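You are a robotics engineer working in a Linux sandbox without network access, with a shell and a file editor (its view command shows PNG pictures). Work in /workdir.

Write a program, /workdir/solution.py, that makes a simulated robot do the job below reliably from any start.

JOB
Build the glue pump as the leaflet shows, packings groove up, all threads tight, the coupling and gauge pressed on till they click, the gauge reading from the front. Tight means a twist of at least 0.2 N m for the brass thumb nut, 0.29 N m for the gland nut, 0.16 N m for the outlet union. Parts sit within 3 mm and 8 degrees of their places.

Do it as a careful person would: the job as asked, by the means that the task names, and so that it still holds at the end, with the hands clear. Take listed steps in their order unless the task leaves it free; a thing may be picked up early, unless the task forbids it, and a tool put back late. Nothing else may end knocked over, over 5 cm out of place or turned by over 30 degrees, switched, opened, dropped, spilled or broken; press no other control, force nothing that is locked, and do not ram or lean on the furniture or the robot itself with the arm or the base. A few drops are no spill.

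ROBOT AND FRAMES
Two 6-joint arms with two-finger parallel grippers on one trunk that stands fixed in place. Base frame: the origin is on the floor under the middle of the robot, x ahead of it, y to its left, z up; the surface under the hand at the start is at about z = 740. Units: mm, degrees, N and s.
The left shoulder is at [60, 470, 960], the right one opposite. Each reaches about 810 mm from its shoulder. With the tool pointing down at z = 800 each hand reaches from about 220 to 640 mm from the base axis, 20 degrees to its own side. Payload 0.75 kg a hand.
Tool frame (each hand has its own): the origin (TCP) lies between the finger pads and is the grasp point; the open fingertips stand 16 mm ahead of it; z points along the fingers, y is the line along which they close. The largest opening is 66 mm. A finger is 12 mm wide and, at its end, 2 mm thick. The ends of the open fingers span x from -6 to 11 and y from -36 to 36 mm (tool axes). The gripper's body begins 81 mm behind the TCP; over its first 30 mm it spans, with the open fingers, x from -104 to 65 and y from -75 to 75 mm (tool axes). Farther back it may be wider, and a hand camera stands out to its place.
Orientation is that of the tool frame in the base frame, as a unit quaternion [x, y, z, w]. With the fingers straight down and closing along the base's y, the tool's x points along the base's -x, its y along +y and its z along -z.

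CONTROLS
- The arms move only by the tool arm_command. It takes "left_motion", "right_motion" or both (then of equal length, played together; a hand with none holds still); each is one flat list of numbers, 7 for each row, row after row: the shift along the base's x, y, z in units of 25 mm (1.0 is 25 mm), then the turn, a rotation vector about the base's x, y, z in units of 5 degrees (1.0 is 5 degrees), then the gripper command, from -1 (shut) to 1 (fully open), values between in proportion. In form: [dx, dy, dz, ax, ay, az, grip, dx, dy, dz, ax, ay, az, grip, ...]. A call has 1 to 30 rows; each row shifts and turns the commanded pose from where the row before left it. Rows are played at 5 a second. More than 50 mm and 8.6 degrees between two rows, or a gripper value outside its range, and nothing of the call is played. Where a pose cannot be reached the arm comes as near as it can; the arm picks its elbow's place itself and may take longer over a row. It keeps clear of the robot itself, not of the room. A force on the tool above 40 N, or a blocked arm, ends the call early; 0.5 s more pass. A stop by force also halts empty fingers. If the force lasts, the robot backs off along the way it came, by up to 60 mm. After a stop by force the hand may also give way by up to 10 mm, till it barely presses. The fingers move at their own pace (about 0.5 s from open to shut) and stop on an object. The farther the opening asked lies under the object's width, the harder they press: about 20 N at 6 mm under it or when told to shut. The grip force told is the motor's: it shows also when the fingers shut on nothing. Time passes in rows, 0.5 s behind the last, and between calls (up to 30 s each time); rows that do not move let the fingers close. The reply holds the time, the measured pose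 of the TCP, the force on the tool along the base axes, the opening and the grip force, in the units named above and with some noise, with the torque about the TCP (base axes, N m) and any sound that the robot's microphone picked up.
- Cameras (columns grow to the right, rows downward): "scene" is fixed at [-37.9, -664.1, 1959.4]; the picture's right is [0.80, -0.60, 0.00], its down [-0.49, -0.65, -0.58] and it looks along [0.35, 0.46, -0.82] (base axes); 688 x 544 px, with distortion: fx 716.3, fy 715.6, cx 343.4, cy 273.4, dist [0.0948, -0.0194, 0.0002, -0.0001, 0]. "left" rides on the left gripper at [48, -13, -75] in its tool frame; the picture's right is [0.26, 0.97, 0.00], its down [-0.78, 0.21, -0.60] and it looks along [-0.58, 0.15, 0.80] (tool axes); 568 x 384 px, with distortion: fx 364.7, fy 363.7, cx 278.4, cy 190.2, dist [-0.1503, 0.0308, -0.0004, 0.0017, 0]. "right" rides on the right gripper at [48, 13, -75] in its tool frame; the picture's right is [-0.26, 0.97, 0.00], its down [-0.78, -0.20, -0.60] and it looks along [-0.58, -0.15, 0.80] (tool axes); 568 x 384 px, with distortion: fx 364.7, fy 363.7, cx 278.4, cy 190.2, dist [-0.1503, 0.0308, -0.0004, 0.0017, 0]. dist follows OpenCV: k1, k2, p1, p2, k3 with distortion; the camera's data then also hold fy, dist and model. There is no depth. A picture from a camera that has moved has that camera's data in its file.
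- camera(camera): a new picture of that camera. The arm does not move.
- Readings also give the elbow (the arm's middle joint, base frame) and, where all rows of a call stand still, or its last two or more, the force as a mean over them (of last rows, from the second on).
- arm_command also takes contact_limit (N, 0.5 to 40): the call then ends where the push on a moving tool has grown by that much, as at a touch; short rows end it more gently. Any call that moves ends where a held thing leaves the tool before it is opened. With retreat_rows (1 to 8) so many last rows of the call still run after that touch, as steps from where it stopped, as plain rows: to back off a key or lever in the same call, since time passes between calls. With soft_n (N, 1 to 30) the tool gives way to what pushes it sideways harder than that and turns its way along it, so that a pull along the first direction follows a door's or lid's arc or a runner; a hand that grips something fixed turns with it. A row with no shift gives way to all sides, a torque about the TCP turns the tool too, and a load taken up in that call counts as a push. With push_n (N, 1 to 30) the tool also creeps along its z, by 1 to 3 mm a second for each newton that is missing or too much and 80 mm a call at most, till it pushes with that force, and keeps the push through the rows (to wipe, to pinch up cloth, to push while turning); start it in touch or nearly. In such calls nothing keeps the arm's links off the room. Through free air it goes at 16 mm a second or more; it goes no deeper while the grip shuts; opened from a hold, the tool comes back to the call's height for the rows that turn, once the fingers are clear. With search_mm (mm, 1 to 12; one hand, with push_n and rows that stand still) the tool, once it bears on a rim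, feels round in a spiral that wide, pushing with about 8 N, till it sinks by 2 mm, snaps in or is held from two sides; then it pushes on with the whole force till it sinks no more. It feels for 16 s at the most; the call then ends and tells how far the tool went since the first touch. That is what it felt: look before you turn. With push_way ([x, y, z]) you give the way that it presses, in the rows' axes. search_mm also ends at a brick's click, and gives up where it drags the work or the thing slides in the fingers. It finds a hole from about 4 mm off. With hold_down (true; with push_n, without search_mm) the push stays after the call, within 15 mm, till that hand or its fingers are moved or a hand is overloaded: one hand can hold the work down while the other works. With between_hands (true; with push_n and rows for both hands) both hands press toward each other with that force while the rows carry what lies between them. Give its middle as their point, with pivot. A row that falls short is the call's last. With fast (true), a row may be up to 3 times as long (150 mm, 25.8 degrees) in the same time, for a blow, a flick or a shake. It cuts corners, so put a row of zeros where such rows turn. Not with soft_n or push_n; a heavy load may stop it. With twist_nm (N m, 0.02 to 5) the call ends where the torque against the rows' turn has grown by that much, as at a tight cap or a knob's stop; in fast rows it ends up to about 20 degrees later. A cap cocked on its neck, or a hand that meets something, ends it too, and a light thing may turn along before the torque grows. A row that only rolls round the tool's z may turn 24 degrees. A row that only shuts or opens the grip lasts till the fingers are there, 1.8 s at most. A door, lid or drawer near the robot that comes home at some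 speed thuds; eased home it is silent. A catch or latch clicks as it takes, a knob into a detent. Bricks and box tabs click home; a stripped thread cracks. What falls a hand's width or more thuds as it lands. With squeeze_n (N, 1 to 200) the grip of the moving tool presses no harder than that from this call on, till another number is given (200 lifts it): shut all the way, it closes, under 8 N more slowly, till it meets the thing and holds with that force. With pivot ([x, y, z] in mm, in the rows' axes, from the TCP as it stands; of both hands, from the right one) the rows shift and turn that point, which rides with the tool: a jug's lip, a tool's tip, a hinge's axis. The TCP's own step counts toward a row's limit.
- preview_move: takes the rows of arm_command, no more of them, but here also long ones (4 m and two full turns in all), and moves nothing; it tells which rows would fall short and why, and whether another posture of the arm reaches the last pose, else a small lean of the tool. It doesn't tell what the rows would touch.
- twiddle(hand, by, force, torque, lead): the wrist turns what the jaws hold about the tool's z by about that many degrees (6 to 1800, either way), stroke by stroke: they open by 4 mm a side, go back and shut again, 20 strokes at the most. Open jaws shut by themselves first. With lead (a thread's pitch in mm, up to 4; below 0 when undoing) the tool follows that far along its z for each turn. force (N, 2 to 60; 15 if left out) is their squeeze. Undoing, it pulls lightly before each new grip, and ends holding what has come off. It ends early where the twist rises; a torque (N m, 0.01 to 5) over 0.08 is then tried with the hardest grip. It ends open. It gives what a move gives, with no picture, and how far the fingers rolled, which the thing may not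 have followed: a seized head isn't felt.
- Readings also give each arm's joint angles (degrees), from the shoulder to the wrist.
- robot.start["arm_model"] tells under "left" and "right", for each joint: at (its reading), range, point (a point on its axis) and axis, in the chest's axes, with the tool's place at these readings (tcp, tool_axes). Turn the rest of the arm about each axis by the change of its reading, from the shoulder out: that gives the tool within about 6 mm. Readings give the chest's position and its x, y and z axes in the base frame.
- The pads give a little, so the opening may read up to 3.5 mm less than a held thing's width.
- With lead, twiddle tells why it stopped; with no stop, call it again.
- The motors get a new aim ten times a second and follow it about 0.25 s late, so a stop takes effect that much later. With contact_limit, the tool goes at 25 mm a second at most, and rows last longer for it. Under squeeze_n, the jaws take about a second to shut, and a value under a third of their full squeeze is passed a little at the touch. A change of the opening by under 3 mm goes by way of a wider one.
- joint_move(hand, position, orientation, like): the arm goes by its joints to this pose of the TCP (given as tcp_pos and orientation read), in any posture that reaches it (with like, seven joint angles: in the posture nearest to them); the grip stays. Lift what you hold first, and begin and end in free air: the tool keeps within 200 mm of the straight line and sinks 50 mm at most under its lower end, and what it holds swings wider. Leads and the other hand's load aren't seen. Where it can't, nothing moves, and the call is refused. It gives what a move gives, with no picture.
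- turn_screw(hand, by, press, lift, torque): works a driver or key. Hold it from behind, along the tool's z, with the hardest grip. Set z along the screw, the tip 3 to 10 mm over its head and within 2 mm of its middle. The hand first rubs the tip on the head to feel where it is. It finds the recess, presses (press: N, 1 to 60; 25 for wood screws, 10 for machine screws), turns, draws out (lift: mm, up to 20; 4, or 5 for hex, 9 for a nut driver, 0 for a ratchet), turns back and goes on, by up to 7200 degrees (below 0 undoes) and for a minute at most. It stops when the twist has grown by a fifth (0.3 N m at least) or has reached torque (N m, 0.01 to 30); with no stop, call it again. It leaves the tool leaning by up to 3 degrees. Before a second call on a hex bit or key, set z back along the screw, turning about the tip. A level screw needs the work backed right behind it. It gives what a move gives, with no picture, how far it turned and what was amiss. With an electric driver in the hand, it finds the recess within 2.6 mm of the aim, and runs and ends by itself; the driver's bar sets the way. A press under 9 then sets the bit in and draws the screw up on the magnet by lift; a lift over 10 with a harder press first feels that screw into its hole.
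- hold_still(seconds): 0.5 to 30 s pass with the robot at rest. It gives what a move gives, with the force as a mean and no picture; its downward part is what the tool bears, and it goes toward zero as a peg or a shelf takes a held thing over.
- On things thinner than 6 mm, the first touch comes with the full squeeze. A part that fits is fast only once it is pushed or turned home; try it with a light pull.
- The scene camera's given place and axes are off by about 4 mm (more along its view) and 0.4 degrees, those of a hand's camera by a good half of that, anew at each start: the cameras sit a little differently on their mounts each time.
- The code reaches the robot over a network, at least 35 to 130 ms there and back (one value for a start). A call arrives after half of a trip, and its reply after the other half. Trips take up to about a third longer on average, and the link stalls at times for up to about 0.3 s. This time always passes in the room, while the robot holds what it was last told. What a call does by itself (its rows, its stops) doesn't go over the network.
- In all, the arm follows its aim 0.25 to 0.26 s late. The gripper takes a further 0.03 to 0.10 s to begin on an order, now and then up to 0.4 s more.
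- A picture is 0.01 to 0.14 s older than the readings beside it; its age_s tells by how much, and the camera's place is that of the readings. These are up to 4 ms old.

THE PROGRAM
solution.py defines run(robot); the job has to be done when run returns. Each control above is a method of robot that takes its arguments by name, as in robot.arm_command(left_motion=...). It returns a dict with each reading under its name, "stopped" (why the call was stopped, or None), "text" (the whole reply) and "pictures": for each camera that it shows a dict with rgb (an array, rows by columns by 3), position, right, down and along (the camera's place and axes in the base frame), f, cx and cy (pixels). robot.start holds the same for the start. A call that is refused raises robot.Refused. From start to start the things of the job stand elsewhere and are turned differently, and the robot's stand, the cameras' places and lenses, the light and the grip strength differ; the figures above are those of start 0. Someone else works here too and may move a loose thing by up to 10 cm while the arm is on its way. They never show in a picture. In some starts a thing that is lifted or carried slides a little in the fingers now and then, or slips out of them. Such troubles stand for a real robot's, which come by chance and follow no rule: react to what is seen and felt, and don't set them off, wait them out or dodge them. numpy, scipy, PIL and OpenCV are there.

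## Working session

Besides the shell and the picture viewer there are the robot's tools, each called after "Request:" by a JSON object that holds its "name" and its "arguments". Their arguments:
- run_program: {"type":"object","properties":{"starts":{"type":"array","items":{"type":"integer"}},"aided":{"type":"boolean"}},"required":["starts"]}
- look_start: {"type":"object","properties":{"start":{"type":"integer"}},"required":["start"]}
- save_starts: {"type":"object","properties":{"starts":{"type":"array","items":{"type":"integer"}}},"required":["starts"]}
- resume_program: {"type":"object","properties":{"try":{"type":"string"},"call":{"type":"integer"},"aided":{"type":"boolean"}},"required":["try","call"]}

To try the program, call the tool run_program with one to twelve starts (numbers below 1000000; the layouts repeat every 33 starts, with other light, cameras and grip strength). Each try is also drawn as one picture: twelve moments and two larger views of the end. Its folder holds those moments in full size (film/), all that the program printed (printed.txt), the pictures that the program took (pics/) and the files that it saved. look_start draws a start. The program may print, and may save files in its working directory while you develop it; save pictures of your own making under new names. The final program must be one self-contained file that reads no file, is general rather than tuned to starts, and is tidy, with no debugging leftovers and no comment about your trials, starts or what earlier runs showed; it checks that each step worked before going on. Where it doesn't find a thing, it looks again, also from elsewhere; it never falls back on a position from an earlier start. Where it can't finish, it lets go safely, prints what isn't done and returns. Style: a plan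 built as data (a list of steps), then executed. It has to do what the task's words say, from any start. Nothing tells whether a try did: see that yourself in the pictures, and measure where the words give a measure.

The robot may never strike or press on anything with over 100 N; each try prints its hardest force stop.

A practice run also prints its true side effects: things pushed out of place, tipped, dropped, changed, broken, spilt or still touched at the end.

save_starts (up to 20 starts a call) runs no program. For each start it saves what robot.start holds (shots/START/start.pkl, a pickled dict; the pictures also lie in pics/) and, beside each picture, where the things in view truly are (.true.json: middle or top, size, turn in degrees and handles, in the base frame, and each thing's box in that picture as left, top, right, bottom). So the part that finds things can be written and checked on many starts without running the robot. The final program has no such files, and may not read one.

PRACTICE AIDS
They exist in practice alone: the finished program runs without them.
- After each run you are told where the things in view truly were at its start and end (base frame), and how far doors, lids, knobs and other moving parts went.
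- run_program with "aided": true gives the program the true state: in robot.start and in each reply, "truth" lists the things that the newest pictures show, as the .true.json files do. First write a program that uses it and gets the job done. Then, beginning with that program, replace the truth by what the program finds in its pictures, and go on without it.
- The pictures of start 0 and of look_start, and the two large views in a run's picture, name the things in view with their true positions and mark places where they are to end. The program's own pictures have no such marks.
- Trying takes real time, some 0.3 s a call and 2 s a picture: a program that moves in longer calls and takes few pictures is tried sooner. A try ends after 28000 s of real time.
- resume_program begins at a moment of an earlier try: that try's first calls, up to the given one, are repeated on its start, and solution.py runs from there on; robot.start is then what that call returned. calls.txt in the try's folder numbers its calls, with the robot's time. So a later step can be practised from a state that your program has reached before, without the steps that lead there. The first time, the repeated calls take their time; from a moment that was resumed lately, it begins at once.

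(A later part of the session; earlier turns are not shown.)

Request:
{"name": "run_program", "arguments": {"starts": [930842,239224,743439,343733,951622,90088,828404,321821,399950,75432,583466,99089], "aided": false}}

```text
start 930842: the program ran to its end; ended at 2468 s after 1350 calls; force stops 0; side effects: none; picture: runs/048_start930842/film.png
truly, at the start (base frame, mm): pump foot middle [484.0, 90.0, 800.0], turned -75.0 degrees; ceramic valve seat middle [268.0, 409.0, 748.0], turned -71.0 degrees; large steel ball middle [337.0, 35.0, 749.0], turned 38.0 degrees; brass ball cage middle [256.0, 489.0, 757.0], turned 44.0 degrees; pump cylinder middle [285.0, 105.0, 778.0], turned -71.0 degrees; orange gasket middle [391.0, 327.0, 744.0], turned -89.0 degrees; pump piston middle [346.0, 503.0, 790.0], turned -78.0 degrees; top casting middle [511.0, 345.0, 761.0], turned -22.0 degrees; support ring middle [348.0, -391.0, 744.0], turned 130.0 degrees; blue packing middle [354.0, -72.0, 744.0], turned -107.0 degrees; white packing middle [344.0, -298.0, 744.0], turned -119.0 degrees; blue packing middle [375.0, -176.0, 744.0], turned -77.0 degrees; small steel ball middle [335.0, 392.0, 747.0], turned -132.0 degrees; brass thumb nut middle [516.0, -85.0, 747.0], turned -15.0 degrees; brass thumb nut middle [350.0, -21.0, 747.0], turned -86.0 degrees; brass thumb nut middle [474.0, -161.0, 747.0], turned 177.0 degrees
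truly, at the end (base frame, mm): pump foot middle [483.0, 90.0, 800.0], turned -75.0 degrees; pump cylinder middle [470.0, 86.0, 798.0], turned -57.0 degrees; orange gasket middle [470.0, 86.0, 826.0], turned -147.0 degrees; top casting middle [484.0, 90.0, 851.0], turned -75.0 degrees; brass thumb nut middle [527.0, 101.0, 854.0], turned -107.0 degrees; brass thumb nut middle [430.0, 128.0, 854.0], turned -91.0 degrees; brass thumb nut middle [456.0, 31.0, 854.0], turned -128.0 degrees; gland nut middle [470.0, 87.0, 874.0], turned 59.0 degrees; red rod coupling middle [471.0, 86.0, 903.0], turned -60.0 degrees; outlet union middle [505.0, -5.0, 783.0], turned -156.0 degrees; pressure gauge middle [456.0, 183.0, 781.0], turned -74.0 degrees; ball holder middle [317.0, 305.0, 746.0], turned -90.0 degrees
white packing: it sits too high
The pump is built.

start 239224: the program ran to its end; ended at 2123 s after 1199 calls; force stops 0; side effects: none; picture: runs/048_start239224/film.png
truly, at the start (base frame, mm): pump foot middle [414.0, 86.0, 800.0], turned -95.0 degrees; ceramic valve seat middle [273.0, 104.0, 748.0], turned 77.0 degrees; brass ball cage middle [564.0, 263.0, 757.0], turned 104.0 degrees; pump cylinder middle [258.0, 175.0, 778.0], turned 77.0 degrees; orange gasket middle [473.0, 315.0, 744.0], turned 177.0 degrees; pump piston middle [566.0, 192.0, 790.0], turned 19.0 degrees; top casting middle [353.0, 440.0, 761.0], turned 73.0 degrees; support ring middle [254.0, -168.0, 744.0], turned -172.0 degrees; blue packing middle [353.0, -112.0, 744.0], turned -86.0 degrees; white packing middle [316.0, -229.0, 744.0], turned 79.0 degrees; blue packing middle [506.0, -83.0, 744.0], turned -68.0 degrees; small steel ball middle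 [247.0, 332.0, 747.0], turned 150.0 degrees; brass thumb nut middle [513.0, -269.0, 747.0], turned -75.0 degrees; brass thumb nut middle [491.0, -328.0, 747.0], turned -142.0 degrees; brass thumb nut middle [593.0, 7.0, 747.0], turned -145.0 degrees; gland nut middle [252.0, -269.0, 751.0], turned 177.0 degrees
truly, at the end (base frame, mm): pump foot middle [412.0, 86.0, 800.0], turned -96.0 degrees; pump cylinder middle [399.0, 88.0, 798.0], turned 70.0 degrees; orange gasket middle [399.0, 88.0, 826.0], turned 108.0 degrees; top casting middle [393.0, 101.0, 851.0], turned 25.0 degrees; brass thumb nut middle [376.0, 140.0, 854.0], turned -2.0 degrees; brass thumb nut middle [366.0, 40.0, 854.0], turned -98.0 degrees; brass thumb nut middle [457.0, 81.0, 854.0], turned -70.0 degrees; gland nut middle [400.0, 88.0, 874.0], turned -119.0 degrees; red rod coupling middle [399.0, 88.0, 904.0], turned -158.0 degrees; outlet union middle [400.0, -10.0, 783.0], turned 98.0 degrees; pressure gauge middle [419.0, 183.0, 781.0], turned -95.0 degrees; ball holder middle [317.0, 305.0, 746.0], turned -90.0 degrees
ball cage: the left fingers are shut on nothing
piston: the left fingers are shut on nothing
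The pump is built.

start 743439: the program ran to its end; ended at 2299 s after 1272 calls; force stops 0; side effects: none; picture: runs/048_start743439/film.png
truly, at the start (base frame, mm): pump foot middle [445.0, 49.0, 800.0], turned -99.0 degrees; ceramic valve seat middle [386.0, 243.0, 748.0], turned -150.0 degrees; large steel ball middle [324.0, -20.0, 749.0], turned 39.0 degrees; brass ball cage middle [486.0, 224.0, 757.0], turned -62.0 degrees; pump cylinder middle [472.0, 492.0, 778.0], turned 120.0 degrees; orange gasket middle [464.0, 378.0, 744.0], turned 131.0 degrees; pump piston middle [320.0, 462.0, 790.0], turned -147.0 degrees; top casting middle [585.0, 352.0, 761.0], turned -101.0 degrees; support ring middle [263.0, 148.0, 744.0], turned 180.0 degrees; blue packing middle [487.0, -143.0, 744.0], turned 120.0 degrees; white packing middle [282.0, -280.0, 744.0], turned -106.0 degrees; blue packing middle [443.0, -203.0, 744.0], turned -95.0 degrees; brass thumb nut middle [269.0, 66.0, 747.0], turned 41.0 degrees; brass thumb nut middle [257.0, -61.0, 747.0], turned 37.0 degrees; brass thumb nut middle [438.0, -303.0, 747.0], turned 39.0 degrees; gland nut middle [306.0, -401.0, 751.0], turned 63.0 degrees
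truly, at the end (base frame, mm): pump foot middle [437.0, 43.0, 800.0], turned -93.0 degrees; pump cylinder middle [424.0, 44.0, 798.0], turned 74.0 degrees; orange gasket middle [424.0, 45.0, 826.0], turned 68.0 degrees; top casting middle [438.0, 43.0, 851.0], turned -93.0 degrees; brass thumb nut middle [482.0, 41.0, 854.0], turned 174.0 degrees; brass thumb nut middle [397.0, 95.0, 854.0], turned 78.0 degrees; brass thumb nut middle [393.0, -5.0, 854.0], turned -164.0 degrees; gland nut middle [424.0, 44.0, 874.0], turned 23.0 degrees; red rod coupling middle [424.0, 44.0, 903.0], turned -37.0 degrees; outlet union middle [429.0, -54.0, 783.0], turned 110.0 degrees; pressure gauge middle [438.0, 140.0, 781.0], turned -93.0 degrees; ball holder middle [317.0, 255.0, 746.0], turned -90.0 degrees
thumb nut: the left arm was stopped: stopped in row 5 (left hand): the arm was blocked; the commanded pose is now the measured one
The pump is built.

start 343733: the program ran to its end; ended at 974 s after 449 calls; force stops 0; side effects: none; picture: runs/048_start343733/film.png
truly, at the start (base frame, mm): pump foot middle [564.0, 12.0, 800.0], turned -87.0 degrees; ceramic valve seat middle [534.0, 442.0, 748.0], turned -101.0 degrees; large steel ball middle [667.0, 86.0, 749.0], turned 57.0 degrees; brass ball cage middle [646.0, 414.0, 757.0], turned -163.0 degrees; pump cylinder middle [476.0, 552.0, 778.0], turned 73.0 degrees; orange gasket middle [439.0, 130.0, 744.0], turned 111.0 degrees; pump piston middle [446.0, 342.0, 790.0], turned 94.0 degrees; top casting middle [631.0, 234.0, 761.0], turned -3.0 degrees; support ring middle [422.0, 43.0, 744.0], turned 162.0 degrees; blue packing middle [537.0, -171.0, 744.0], turned -120.0 degrees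; white packing middle [604.0, -263.0, 744.0], turned -8.0 degrees; blue packing middle [554.0, -278.0, 744.0], turned -63.0 degrees; small steel ball middle [403.0, -67.0, 747.0], turned -18.0 degrees; brass thumb nut middle [675.0, -128.0, 747.0], turned -173.0 degrees; brass thumb nut middle [411.0, -110.0, 747.0], turned 88.0 degrees; brass thumb nut middle [598.0, -410.0, 747.0], turned -157.0 degrees
truly, at the end (base frame, mm): pump foot middle [564.0, 12.0, 800.0], turned -87.0 degrees; pump cylinder middle [551.0, 11.0, 798.0], turned -109.0 degrees; orange gasket middle [551.0, 11.0, 826.0], turned 45.0 degrees; pump piston middle [551.0, 11.0, 852.0], turned -58.0 degrees; top casting middle [543.0, 24.0, 851.0], turned 32.0 degrees; support ring middle [422.0, 43.0, 744.0], turned 162.0 degrees; blue packing middle [537.0, -171.0, 744.0], turned -120.0 degrees; white packing middle [604.0, -263.0, 744.0], turned -8.0 degrees; blue packing middle [554.0, -278.0, 744.0], turned -63.0 degrees; small steel ball middle [403.0, -67.0, 747.0], turned -18.0 degrees; brass thumb nut middle [536.0, -23.0, 767.0], turned -105.0 degrees; brass thumb nut middle [411.0, -110.0, 747.0], turned 88.0 degrees; brass thumb nut middle [598.0, -410.0, 747.0], turned -157.0 degrees; gland nut middle [424.0, -246.0, 751.0], turned 134.0 degrees; red rod coupling middle [405.0, -334.0, 753.0], turned 56.0 degrees; outlet union middle [597.0, -179.0, 762.0], turned 24.0 degrees
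thumb nut: the right arm was stopped: stopped in row 11 (right hand): the held thing left the tool; the commanded pose is now the measured one
thumb nut: the thumb nut was not found
thumb nut: it is not to be seen in its place
thumb nut: the thumb nut was not found
Stopping: the thumb nut was not found. Not done: thumb nut, thumb nut, thumb nut, support ring, blue packing, white packing, blue packing, gland nut, coupling, small ball, outlet union, gauge

start 951622: the program ran to its end; ended at 2214 s after 1254 calls; force stops 0; side effects: none; picture: runs/048_start951622/film.png
truly, at the start (base frame, mm): pump foot middle [445.0, 96.0, 800.0], turned -94.0 degrees; ceramic valve seat middle [612.0, 517.0, 748.0], turned -138.0 degrees; large steel ball middle [341.0, 28.0, 749.0], turned 107.0 degrees; brass ball cage middle [419.0, 498.0, 757.0], turned 162.0 degrees; pump cylinder middle [345.0, 574.0, 778.0], turned -11.0 degrees; orange gasket middle [405.0, 409.0, 744.0], turned -84.0 degrees; pump piston middle [301.0, 466.0, 790.0], turned 124.0 degrees; top casting middle [541.0, 354.0, 761.0], turned 40.0 degrees; support ring middle [384.0, -346.0, 744.0], turned -77.0 degrees; blue packing middle [556.0, 22.0, 744.0], turned -168.0 degrees; white packing middle [529.0, -264.0, 744.0], turned -90.0 degrees; blue packing middle [570.0, -149.0, 744.0], turned -72.0 degrees; brass thumb nut middle [601.0, 103.0, 747.0], turned 151.0 degrees; brass thumb nut middle [447.0, -164.0, 747.0], turned -149.0 degrees; brass thumb nut middle [296.0, -118.0, 747.0], turned 163.0 degrees; gland nut middle [362.0, -140.0, 751.0], turned -162.0 degrees
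truly, at the end (base frame, mm): pump foot middle [445.0, 96.0, 800.0], turned -95.0 degrees; pump cylinder middle [432.0, 97.0, 798.0], turned -85.0 degrees; orange gasket middle [431.0, 97.0, 826.0], turned -136.0 degrees; top casting middle [425.0, 111.0, 851.0], turned 25.0 degrees; brass thumb nut middle [399.0, 49.0, 854.0], turned -176.0 degrees; brass thumb nut middle [407.0, 150.0, 854.0], turned 168.0 degrees; gland nut middle [432.0, 97.0, 874.0], turned -139.0 degrees; outlet union middle [434.0, 0.0, 783.0], turned -66.0 degrees; pressure gauge middle [450.0, 193.0, 781.0], turned -95.0 degrees; ball holder middle [367.0, 305.0, 746.0], turned -90.0 degrees
The pump is built.

start 90088: the program ran to its end; ended at 2524 s after 1428 calls; force stops 0; side effects: none; picture: runs/048_start90088/film.png
truly, at the start (base frame, mm): pump foot middle [482.0, 14.0, 800.0], turned -90.0 degrees; ceramic valve seat middle [470.0, 520.0, 748.0], turned -94.0 degrees; large steel ball middle [381.0, 337.0, 749.0], turned -146.0 degrees; brass ball cage middle [323.0, 415.0, 757.0], turned 20.0 degrees; pump cylinder middle [569.0, 211.0, 778.0], turned -97.0 degrees; orange gasket middle [435.0, 231.0, 744.0], turned -99.0 degrees; pump piston middle [473.0, 398.0, 790.0], turned -160.0 degrees; top casting middle [626.0, 373.0, 761.0], turned 69.0 degrees; support ring middle [376.0, -168.0, 744.0], turned -45.0 degrees; blue packing middle [355.0, -116.0, 744.0], turned -60.0 degrees; white packing middle [473.0, -191.0, 744.0], turned -66.0 degrees; blue packing middle [487.0, -271.0, 744.0], turned -103.0 degrees; small steel ball middle [373.0, 431.0, 747.0], turned -36.0 degrees; brass thumb nut middle [294.0, -298.0, 747.0], turned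 22.0 degrees; brass thumb nut middle [368.0, -12.0, 747.0], turned 86.0 degrees; brass thumb nut middle [602.0, -138.0, 747.0], turned -165.0 degrees
truly, at the end (base frame, mm): pump foot middle [481.0, 15.0, 800.0], turned -90.0 degrees; pump cylinder middle [467.0, 14.0, 798.0], turned -116.0 degrees; orange gasket middle [468.0, 14.0, 826.0], turned 0.0 degrees; top casting middle [461.0, 27.0, 851.0], turned 29.0 degrees; brass thumb nut middle [439.0, -35.0, 854.0], turned 136.0 degrees; brass thumb nut middle [526.0, 15.0, 854.0], turned 39.0 degrees; brass thumb nut middle [439.0, 65.0, 854.0], turned 159.0 degrees; gland nut middle [468.0, 14.0, 874.0], turned 79.0 degrees; red rod coupling middle [468.0, 15.0, 903.0], turned 43.0 degrees; outlet union middle [478.0, -82.0, 783.0], turned 159.0 degrees; pressure gauge middle [478.0, 112.0, 781.0], turned -90.0 degrees; ball holder middle [367.0, 255.0, 746.0], turned -90.0 degrees
large ball: the left arm was stopped: stopped in row 3 (left hand): the held thing left the tool; the commanded pose is now the measured one
The pump is built.

start 828404: the program ran to its end; ended at 699 s after 360 calls; force stops 13, the hardest at 40 N; side effects: gp top is still touched; picture: runs/048_start828404/film.png
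truly, at the start (base frame, mm): pump foot middle [564.0, 12.0, 800.0], turned -87.0 degrees; ceramic valve seat middle [534.0, 442.0, 748.0], turned -101.0 degrees; large steel ball middle [667.0, 87.0, 749.0], turned 57.0 degrees; brass ball cage middle [646.0, 415.0, 757.0], turned -163.0 degrees; pump cylinder middle [476.0, 552.0, 778.0], turned 73.0 degrees; orange gasket middle [439.0, 130.0, 744.0], turned 111.0 degrees; pump piston middle [446.0, 342.0, 790.0], turned 94.0 degrees; top casting middle [631.0, 234.0, 761.0], turned -3.0 degrees; support ring middle [422.0, 43.0, 744.0], turned 162.0 degrees; blue packing middle [537.0, -171.0, 744.0], turned -120.0 degrees; white packing middle [604.0, -263.0, 744.0], turned -8.0 degrees; blue packing middle [554.0, -278.0, 744.0], turned -63.0 degrees; small steel ball middle [403.0, -67.0, 747.0], turned -18.0 degrees; brass thumb nut middle [675.0, -128.0, 747.0], turned -173.0 degrees; brass thumb nut middle [411.0, -110.0, 747.0], turned 88.0 degrees; brass thumb nut middle [598.0, -410.0, 747.0], turned -157.0 degrees
truly, at the end (base frame, mm): pump foot middle [564.0, 12.0, 800.0], turned -87.0 degrees; pump cylinder middle [551.0, 12.0, 798.0], turned -114.0 degrees; orange gasket middle [551.0, 11.0, 826.0], turned 176.0 degrees; pump piston middle [551.0, 12.0, 852.0], turned -53.0 degrees; top casting middle [542.0, 24.0, 893.0], turned 35.0 degrees; support ring middle [422.0, 43.0, 744.0], turned 162.0 degrees; blue packing middle [537.0, -171.0, 744.0], turned -120.0 degrees; white packing middle [604.0, -263.0, 744.0], turned -8.0 degrees; blue packing middle [554.0, -278.0, 744.0], turned -63.0 degrees; small steel ball middle [403.0, -67.0, 747.0], turned -18.0 degrees; brass thumb nut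 middle [675.0, -128.0, 747.0], turned -173.0 degrees; brass thumb nut middle [411.0, -110.0, 747.0], turned 88.0 degrees; brass thumb nut middle [598.0, -410.0, 747.0], turned -157.0 degrees; gland nut middle [424.0, -246.0, 751.0], turned 134.0 degrees; red rod coupling middle [405.0, -334.0, 753.0], turned 56.0 degrees; outlet union middle [598.0, -179.0, 762.0], turned 24.0 degrees
e commanded pose is now the measured one
top casting: it did not go right down
top casting: the left arm was stopped: stopped in row 3 (left hand): the force on the tool passed its limit at 40 N (the readings are from after the stop); the commanded pose is now the measured one
top casting: the left arm was stopped: stopped in row 3 (left hand): the force on the tool passed its limit at 40 N (the readings are from after the stop); the commanded pose is now the measured one
top casting: the left arm was stopped: stopped in row 3 (left hand): the force on the tool passed its limit at 40 N (the readings are from after the stop); the commanded pose is now the measured one
top casting: the left arm was stopped: stopped in row 6 (left hand): the force on the tool passed its limit at 40 N (the readings are from after the stop); the commanded pose is now the measured one
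top casting: the left arm was stopped: stopped in row 6 (left hand): the force on the tool passed its limit at 40 N (the readings are from after the stop); the commanded pose is now the measured one
top casting: the left arm was stopped: stopped in row 7 (left hand): the force on the tool passed its limit at 40 N (the readings are from after the stop); the commanded pose is now the measured one
top casting: the left arm was stopped: stopped in row 2 (left hand): the force on the tool passed its limit at 40 N (the readings are from after the stop); the commanded pose is now the measured one
top casting: the left arm was stopped: stopped in row 4 (left hand): the force on the tool passed its limit at 40 N (the readings are from after the stop); the commanded pose is now the measured one
Stopping: 9 attempts at the top casting failed. Not done: top casting, thumb nut, thumb nut, thumb nut, support ring, blue packing, white packing, blue packing, gland nut, coupling, small ball, outlet union, gauge
While withdrawing: the left arm was stopped: stopped in row 3 (left hand): the force on the tool passed its limit at 40 N (the readings are from after the stop); the commanded pose is now the measured one
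While withdrawing: the left arm was stopped: stopped in row 4 (left hand): the force on the tool passed its limit at 40 N (the readings are from after the stop); the commanded pose is now the measured one
While withdrawing: the left arm was stopped: stopped in row 4 (left hand): the force on the tool passed its limit at 40 N (the readings are from after the stop); the commanded pose is now the measured one

start 321821: the program ran to its end; ended at 3341 s after 2075 calls; force stops 2, the hardest at 40 N; side effects: none; picture: runs/048_start321821/film.png
truly, at the start (base frame, mm): pump foot middle [564.0, 12.0, 800.0], turned -87.0 degrees; ceramic valve seat middle [534.0, 442.0, 748.0], turned -101.0 degrees; large steel ball middle [667.0, 86.0, 749.0], turned 57.0 degrees; brass ball cage middle [646.0, 414.0, 757.0], turned -163.0 degrees; pump cylinder middle [476.0, 552.0, 778.0], turned 73.0 degrees; orange gasket middle [439.0, 130.0, 744.0], turned 111.0 degrees; pump piston middle [446.0, 342.0, 790.0], turned 94.0 degrees; top casting middle [631.0, 234.0, 761.0], turned -3.0 degrees; support ring middle [422.0, 43.0, 744.0], turned 162.0 degrees; blue packing middle [537.0, -171.0, 744.0], turned -120.0 degrees; white packing middle [604.0, -263.0, 744.0], turned -8.0 degrees; blue packing middle [554.0, -278.0, 744.0], turned -63.0 degrees; small steel ball middle [403.0, -67.0, 747.0], turned -18.0 degrees; brass thumb nut middle [675.0, -128.0, 747.0], turned -173.0 degrees; brass thumb nut middle [411.0, -110.0, 747.0], turned 88.0 degrees; brass thumb nut middle [598.0, -410.0, 747.0], turned -157.0 degrees
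truly, at the end (base frame, mm): pump foot middle [565.0, 13.0, 800.0], turned -87.0 degrees; pump cylinder middle [552.0, 11.0, 798.0], turned -111.0 degrees; orange gasket middle [552.0, 11.0, 826.0], turned 178.0 degrees; top casting middle [544.0, 24.0, 851.0], turned 33.0 degrees; brass thumb nut middle [610.0, 16.0, 854.0], turned 127.0 degrees; brass thumb nut middle [520.0, 61.0, 854.0], turned 112.0 degrees; brass thumb nut middle [526.0, -40.0, 854.0], turned -113.0 degrees; gland nut middle [552.0, 12.0, 874.0], turned -115.0 degrees; red rod coupling middle [551.0, 12.0, 904.0], turned -172.0 degrees; outlet union middle [568.0, -84.0, 783.0], turned 37.0 degrees; pressure gauge middle [556.0, 110.0, 781.0], turned -86.0 degrees; ball holder middle [467.0, 255.0, 746.0], turned -90.0 degrees
valve seat: it did not go on
top casting: it did not go right down
top casting: the left arm was stopped: stopped in row 3 (left hand): the force on the tool passed its limit at 40 N (the readings are from after the stop); the commanded pose is now the measured one
top casting: the left arm was stopped: stopped in row 2 (left hand): the force on the tool passed its limit at 40 N (the readings are from after the stop); the commanded pose is now the measured one
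top casting: the left hand does not reach [546.  13. 952.]
The pump is built.

start 399950: the program ran to its end; ended at 807 s after 413 calls; force stops 0; side effects: none; picture: runs/048_start399950/film.png
truly, at the start (base frame, mm): pump foot middle [372.0, 23.0, 800.0], turned -86.0 degrees; ceramic valve seat middle [241.0, 339.0, 748.0], turned -85.0 degrees; large steel ball middle [234.0, 402.0, 749.0], turned -85.0 degrees; brass ball cage middle [249.0, 134.0, 757.0], turned 3.0 degrees; pump cylinder middle [441.0, 198.0, 778.0], turned 79.0 degrees; orange gasket middle [405.0, 331.0, 744.0], turned 173.0 degrees; top casting middle [584.0, 383.0, 761.0], turned -140.0 degrees; support ring middle [407.0, -202.0, 744.0], turned -104.0 degrees; blue packing middle [423.0, -138.0, 744.0], turned 28.0 degrees; white packing middle [220.0, -217.0, 744.0], turned -90.0 degrees; blue packing middle [278.0, -285.0, 744.0], turned -128.0 degrees; small steel ball middle [326.0, 250.0, 747.0], turned -2.0 degrees; brass thumb nut middle [264.0, -83.0, 747.0], turned -75.0 degrees; brass thumb nut middle [231.0, -136.0, 747.0], turned -128.0 degrees; brass thumb nut middle [467.0, -414.0, 747.0], turned 173.0 degrees; gland nut middle [212.0, 24.0, 751.0], turned 53.0 degrees
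truly, at the end (base frame, mm): pump foot middle [372.0, 23.0, 800.0], turned -86.0 degrees; pump cylinder middle [360.0, 20.0, 799.0], turned 58.0 degrees; orange gasket middle [361.0, 20.0, 827.0], turned 96.0 degrees; pump piston middle [362.0, 13.0, 855.0], turned 65.0 degrees; top casting middle [357.0, -2.0, 855.0], turned 163.0 degrees; support ring middle [407.0, -202.0, 744.0], turned -104.0 degrees; blue packing middle [423.0, -138.0, 744.0], turned 28.0 degrees; white packing middle [220.0, -217.0, 744.0], turned -90.0 degrees; blue packing middle [278.0, -285.0, 744.0], turned -128.0 degrees; small steel ball middle [326.0, 250.0, 747.0], turned -2.0 degrees; brass thumb nut middle [264.0, -83.0, 747.0], turned -75.0 degrees; brass thumb nut middle [231.0, -136.0, 747.0], turned -128.0 degrees; brass thumb nut middle [467.0, -414.0, 747.0], turned 173.0 degrees; gland nut middle [212.0, 24.0, 751.0], turned 53.0 degrees; red rod coupling middle [266.0, -337.0, 753.0], turned 152.0 degrees; outlet union middle [511.0, 48.0, 762.0], turned -139.0 degrees
top casting: it is not to be seen in its place
top casting: the top casting was not found
top casting: it is not to be seen in its place
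top casting: the top casting was not found
Stopping: the top casting was not found. Not done: top casting, thumb nut, thumb nut, thumb nut, support ring, blue packing, white packing, blue packing, gland nut, coupling, small ball, outlet union, gauge

start 75432: the program ran to its end; ended at 2261 s after 1232 calls; force stops 1, the hardest at 43 N; side effects: none; picture: runs/048_start75432/film.png
truly, at the start (base frame, mm): pump foot middle [373.0, 111.0, 800.0], turned -91.0 degrees; ceramic valve seat middle [337.0, 287.0, 748.0], turned 47.0 degrees; large steel ball middle [342.0, 580.0, 749.0], turned 180.0 degrees; brass ball cage middle [219.0, 450.0, 757.0], turned -104.0 degrees; pump cylinder middle [493.0, 53.0, 778.0], turned 93.0 degrees; orange gasket middle [566.0, 468.0, 744.0], turned 9.0 degrees; pump piston middle [366.0, 417.0, 790.0], turned -65.0 degrees; top casting middle [494.0, 339.0, 761.0], turned -60.0 degrees; support ring middle [531.0, -101.0, 744.0], turned 96.0 degrees; blue packing middle [350.0, -141.0, 744.0], turned -2.0 degrees; white packing middle [385.0, -199.0, 744.0], turned -148.0 degrees; blue packing middle [238.0, -98.0, 744.0], turned -117.0 degrees; small steel ball middle [226.0, 368.0, 755.0], turned 52.0 degrees; brass thumb nut middle [247.0, -46.0, 747.0], turned -133.0 degrees; brass thumb nut middle [235.0, 46.0, 747.0], turned 63.0 degrees; brass thumb nut middle [330.0, -386.0, 747.0], turned 156.0 degrees
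truly, at the end (base frame, mm): pump foot middle [372.0, 112.0, 800.0], turned -92.0 degrees; pump cylinder middle [358.0, 113.0, 798.0], turned 83.0 degrees; orange gasket middle [357.0, 113.0, 826.0], turned -43.0 degrees; top casting middle [373.0, 112.0, 851.0], turned -92.0 degrees; brass thumb nut middle [331.0, 163.0, 854.0], turned -1.0 degrees; brass thumb nut middle [417.0, 111.0, 854.0], turned 179.0 degrees; brass thumb nut middle [328.0, 63.0, 854.0], turned 65.0 degrees; gland nut middle [359.0, 113.0, 874.0], turned 110.0 degrees; red rod coupling middle [358.0, 113.0, 904.0], turned -8.0 degrees; outlet union middle [366.0, 15.0, 783.0], turned 111.0 degrees; pressure gauge middle [371.0, 209.0, 781.0], turned -93.0 degrees; ball holder middle [228.0, 323.0, 746.0], turned -111.0 degrees
top casting: it is turned askew
small ball: the left arm was stopped: stopped in row 3 (left hand): the force on the tool passed its limit at 43 N (the readings are from after the stop); the commanded pose is now the measured one
outlet union: the right fingers are shut on nothing
The pump is built.

start 583466: the program ran to its end; ended at 3692 s after 1937 calls; force stops 0; side effects: none; picture: runs/048_start583466/film.png
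truly, at the start (base frame, mm): pump foot middle [474.0, 110.0, 800.0], turned -74.0 degrees; ceramic valve seat middle [295.0, 131.0, 748.0], turned 2.0 degrees; large steel ball middle [352.0, 405.0, 749.0], turned 161.0 degrees; brass ball cage middle [341.0, 463.0, 757.0], turned -115.0 degrees; pump cylinder middle [421.0, 301.0, 778.0], turned -90.0 degrees; orange gasket middle [435.0, 416.0, 744.0], turned -19.0 degrees; pump piston middle [249.0, 509.0, 790.0], turned 168.0 degrees; top casting middle [610.0, 377.0, 761.0], turned 47.0 degrees; support ring middle [469.0, -262.0, 744.0], turned -57.0 degrees; blue packing middle [417.0, -55.0, 744.0], turned -10.0 degrees; white packing middle [330.0, -287.0, 744.0], turned -32.0 degrees; blue packing middle [372.0, -149.0, 744.0], turned -107.0 degrees; small steel ball middle [353.0, 159.0, 747.0], turned -178.0 degrees; brass thumb nut middle [273.0, -297.0, 747.0], turned -41.0 degrees; brass thumb nut middle [345.0, 102.0, 747.0], turned 177.0 degrees; brass thumb nut middle [265.0, 23.0, 747.0], turned 88.0 degrees
truly, at the end (base frame, mm): pump foot middle [474.0, 110.0, 800.0], turned -74.0 degrees; pump cylinder middle [461.0, 107.0, 798.0], turned 144.0 degrees; orange gasket middle [461.0, 107.0, 826.0], turned -126.0 degrees; pump piston middle [461.0, 107.0, 852.0], turned -35.0 degrees; top casting middle [451.0, 118.0, 851.0], turned 46.0 degrees; brass thumb nut middle [447.0, 50.0, 854.0], turned -22.0 degrees; brass thumb nut middle [419.0, 147.0, 854.0], turned 77.0 degrees; gland nut middle [461.0, 107.0, 874.0], turned 100.0 degrees; red rod coupling middle [461.0, 107.0, 904.0], turned 128.0 degrees; outlet union middle [498.0, 16.0, 783.0], turned 6.0 degrees; pressure gauge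 middle [444.0, 203.0, 781.0], turned -73.0 degrees; ball holder middle [317.0, 305.0, 746.0], turned -90.0 degrees
large ball: the large ball was not found
large ball: no hand can move the large ball to its place
large ball: the large ball was not found
large ball: the large ball was not found
large ball: the large ball was not found
cylinder: the left arm was stopped: stopped in row 7 (left hand): the held thing left the tool; the commanded pose is now the measured one
The pump is built.

start 99089: the program ran to its end; ended at 2031 s after 1088 calls; force stops 0; side effects: none; picture: runs/048_start99089/film.png
truly, at the start (base frame, mm): pump foot middle [372.0, 23.0, 800.0], turned -86.0 degrees; ceramic valve seat middle [241.0, 339.0, 748.0], turned -85.0 degrees; large steel ball middle [234.0, 402.0, 749.0], turned -85.0 degrees; brass ball cage middle [249.0, 134.0, 757.0], turned 3.0 degrees; pump cylinder middle [441.0, 198.0, 778.0], turned 79.0 degrees; orange gasket middle [405.0, 331.0, 744.0], turned 173.0 degrees; top casting middle [584.0, 383.0, 761.0], turned -140.0 degrees; support ring middle [407.0, -202.0, 744.0], turned -104.0 degrees; blue packing middle [423.0, -138.0, 744.0], turned 28.0 degrees; white packing middle [220.0, -217.0, 744.0], turned -90.0 degrees; blue packing middle [278.0, -285.0, 744.0], turned -128.0 degrees; small steel ball middle [326.0, 250.0, 747.0], turned -2.0 degrees; brass thumb nut middle [264.0, -83.0, 747.0], turned -75.0 degrees; brass thumb nut middle [231.0, -136.0, 747.0], turned -128.0 degrees; gland nut middle [212.0, 24.0, 751.0], turned 53.0 degrees; red rod coupling middle [266.0, -337.0, 753.0], turned 152.0 degrees
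truly, at the end (base frame, mm): pump foot middle [372.0, 23.0, 800.0], turned -86.0 degrees; pump cylinder middle [359.0, 22.0, 798.0], turned 58.0 degrees; orange gasket middle [358.0, 22.0, 826.0], turned 101.0 degrees; top casting middle [352.0, 9.0, 851.0], turned 154.0 degrees; brass thumb nut middle [417.0, 26.0, 854.0], turned -49.0 degrees; brass thumb nut middle [327.0, 70.0, 854.0], turned 89.0 degrees; brass thumb nut middle [333.0, -30.0, 854.0], turned -157.0 degrees; gland nut middle [359.0, 22.0, 874.0], turned 176.0 degrees; red rod coupling middle [358.0, 22.0, 904.0], turned 51.0 degrees; outlet union middle [375.0, -74.0, 783.0], turned 146.0 degrees; pressure gauge middle [362.0, 120.0, 781.0], turned -86.0 degrees; ball holder middle [267.0, 255.0, 746.0], turned -90.0 degrees
The pump is built.
```

```bash
cd /workdir; for d in runs/046_* runs/048_*; do echo $d $(tail -1 $d/calls.txt | cut -c1-40) first=$(stat -c %y $d/pics/$(ls $d/pics | head -1) | cut -c12-19) last=$(stat -c %y $d/pics/$(ls $d/pics | tail -1) | cut -c12-19) film=$(stat -c %y $d/film.png | cut -c12-19) $(ls $d/pics/*.png | wc -l); done; for s in 343733 828404 399950; do echo == $s; cat runs/048_start$s/printed.txt | cut -c1-170 | head -8; ls runs/048_start$s/pics | grep png | tail -22 | tr '\n' ' '; done; tail -75 runs/048_start399950/calls.txt | cut -c1-230
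```

```text
runs/046_start1045 1183 2213.8 s arm_command first=00:00:00 last=00:00:00 film=00:00:00 103
runs/046_start1046 1052 2019.3 s arm_command first=00:00:00 last=00:00:00 film=00:00:00 97
runs/046_start1047 1639 2743.2 s arm_command first=00:00:00 last=00:00:00 film=00:00:00 101
runs/046_start1048 1145 2053.4 s arm_command first=00:00:00 last=00:00:00 film=00:00:00 99
runs/046_start1049 1458 2572.6 s arm_command first=00:00:00 last=00:00:00 film=00:00:00 102
runs/046_start1050 1317 2492.1 s arm_command first=00:00:00 last=00:00:00 film=00:00:00 114
runs/046_start1051 1454 2575.4 s arm_command first=00:00:00 last=00:00:00 film=00:00:00 100
runs/046_start1052 1239 2289.7 s arm_command first=00:00:00 last=00:00:00 film=00:00:00 103
runs/046_start1053 1428 2629.8 s arm_command first=00:00:00 last=00:00:00 film=00:00:00 105
runs/046_start1054 1460 2612.2 s arm_command first=00:00:00 last=00:00:00 film=00:00:00 99
runs/046_start1055 341 685.7 s arm_command first=00:00:00 last=00:00:00 film=00:00:00 71
runs/046_start1056 1236 2322.1 s arm_command first=00:00:00 last=00:00:00 film=00:00:00 94
runs/048_start239224 1199 2123.4 s arm_command first=00:00:00 last=00:00:00 film=00:00:00 107
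runs/048_start321821 2075 3340.5 s arm_command first=00:00:00 last=00:00:00 film=00:00:00 109
runs/048_start343733 449 973.5 s arm_command first=00:00:00 last=00:00:00 film=00:00:00 109
runs/048_start399950 413 807.4 s arm_command first=00:00:00 last=00:00:00 film=00:00:00 105
runs/048_start583466 1937 3692.0 s arm_command first=00:00:00 last=00:00:00 film=00:00:00 320
runs/048_start743439 1272 2298.7 s arm_command first=00:00:00 last=00:00:00 film=00:00:00 101
runs/048_start75432 1232 2260.7 s arm_command first=00:00:00 last=00:00:00 film=00:00:00 109
runs/048_start828404 360 699.1 s arm_command first=00:00:00 last=00:00:00 film=00:00:00 50
runs/048_start90088 1428 2524.4 s arm_command first=00:00:00 last=00:00:00 film=00:00:00 96
runs/048_start930842 1350 2467.9 s arm_command first=00:00:00 last=00:00:00 film=00:00:00 103
runs/048_start951622 1254 2213.7 s arm_command first=00:00:00 last=00:00:00 film=00:00:00 105
runs/048_start99089 1088 2031.0 s arm_command first=00:00:00 last=00:00:00 film=00:00:00 95
== 343733
thumb nut: the right arm was stopped: stopped in row 11 (right hand): the held thing left the tool; the commanded pose is now the measured one
thumb nut: the thumb nut was not found
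thumb nut: it is not to be seen in its place
thumb nut: the thumb nut was not found
Stopping: the thumb nut was not found. Not done: thumb nut, thumb nut, thumb nut, support ring, blue packing, white packing, blue packing, gland nut, coupling, small ball
452_left.png 454_left.png 456_left.png 459_left.png 461_left.png 463_left.png 465_left.png 468_left.png 470_left.png 472_left.png 474_left.png 476_left.png 479_right.png 482_right.png 484_right.png 486_right.png 488_right.png 490_right.png 492_right.png 495_right.png 497_right.png 499_right.png == 828404
valve seat: the left arm was stopped: stopped in row 3 (left hand): the force on the tool passed its limit at 40 N (the readings are from after the stop); the commanded p
valve seat: the left arm was stopped: stopped in row 3 (left hand): the force on the tool passed its limit at 40 N (the readings are from after the stop); the commanded p
top casting: it did not go right down
top casting: the left arm was stopped: stopped in row 3 (left hand): the force on the tool passed its limit at 40 N (the readings are from after the stop); the commanded 
top casting: the left arm was stopped: stopped in row 3 (left hand): the force on the tool passed its limit at 40 N (the readings are from after the stop); the commanded 
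top casting: the left arm was stopped: stopped in row 3 (left hand): the force on the tool passed its limit at 40 N (the readings are from after the stop); the commanded 
top casting: the left arm was stopped: stopped in row 6 (left hand): the force on the tool passed its limit at 40 N (the readings are from after the stop); the commanded 
top casting: the left arm was stopped: stopped in row 6 (left hand): the force on the tool passed its limit at 40 N (the readings are from after the stop); the commanded 
112_left.png 114_left.png 130_left.png 144_left.png 147_left.png 155_left.png 183_left.png 186_left.png 197_left.png 223_left.png 225_left.png 239_left.png 263_left.png 265_left.png 268_left.png 279_left.png 303_left.png 305_left.png 318_left.png 360_left.png 381_left.png 394_left.png == 399950
top casting: it is not to be seen in its place
top casting: the top casting was not found
top casting: it is not to be seen in its place
top casting: the top casting was not found
Stopping: the top casting was not found. Not done: top casting, thumb nut, thumb nut, thumb nut, support ring, blue packing, white packing, blue packing, gland nut, coupl
413_left.png 416_left.png 418_left.png 420_left.png 423_left.png 425_left.png 427_left.png 429_left.png 431_left.png 434_left.png 436_left.png 438_left.png 442_right.png 444_right.png 446_right.png 448_right.png 450_right.png 454_right.png 456_right.png 458_right.png 460_right.png 462_right.png 339 638.8 s camera
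340 642.4 s arm_command
341 642.4 s camera
342 645.3 s arm_command
343 647.9 s arm_command
344 648.7 s joint_move
345 654.4 s arm_command
346 654.4 s camera
347 657.5 s arm_command
348 657.5 s camera
349 660.7 s arm_command
350 660.7 s camera
351 665.3 s arm_command
352 665.4 s camera
353 672.7 s arm_command
354 672.8 s camera
355 675.9 s arm_command
356 679.1 s arm_command
357 679.2 s camera
358 680.7 s joint_move
359 684.6 s arm_command
360 684.6 s camera
361 691.1 s arm_command
362 691.1 s camera
363 699.6 s arm_command
364 699.7 s camera
365 705.7 s arm_command
366 705.8 s camera
367 710.2 s arm_command
368 710.3 s camera
369 715.2 s arm_command
370 715.2 s camera
371 719.5 s arm_command
372 719.6 s camera
373 722.4 s joint_move
374 725.2 s arm_command
375 725.3 s camera
376 730.3 s arm_command
377 730.4 s camera
378 735.7 s arm_command
379 735.7 s camera
380 741.1 s arm_command
381 741.1 s camera
382 744.7 s arm_command
383 744.8 s camera
384 748.4 s arm_command
385 748.6 s camera
386 752.7 s arm_command
387 752.8 s camera
388 756.5 s arm_command
389 756.6 s camera
390 758.8 s joint_move
391 761.4 s arm_command
392 764.6 s arm_command
393 764.6 s camera
394 768.3 s arm_command
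395 768.4 s camera
396 772.7 s arm_command
397 772.8 s camera
398 777.6 s arm_command
399 777.6 s camera
400 782.5 s arm_command
401 782.6 s camera
402 784.3 s joint_move
403 788.1 s arm_command
404 788.1 s camera
405 792.0 s arm_command
406 792.1 s camera
407 795.9 s arm_command
408 796.0 s camera
409 800.1 s arm_command
410 800.1 s camera
411 803.8 s arm_command
412 803.8 s camera
413 807.4 s arm_command
```

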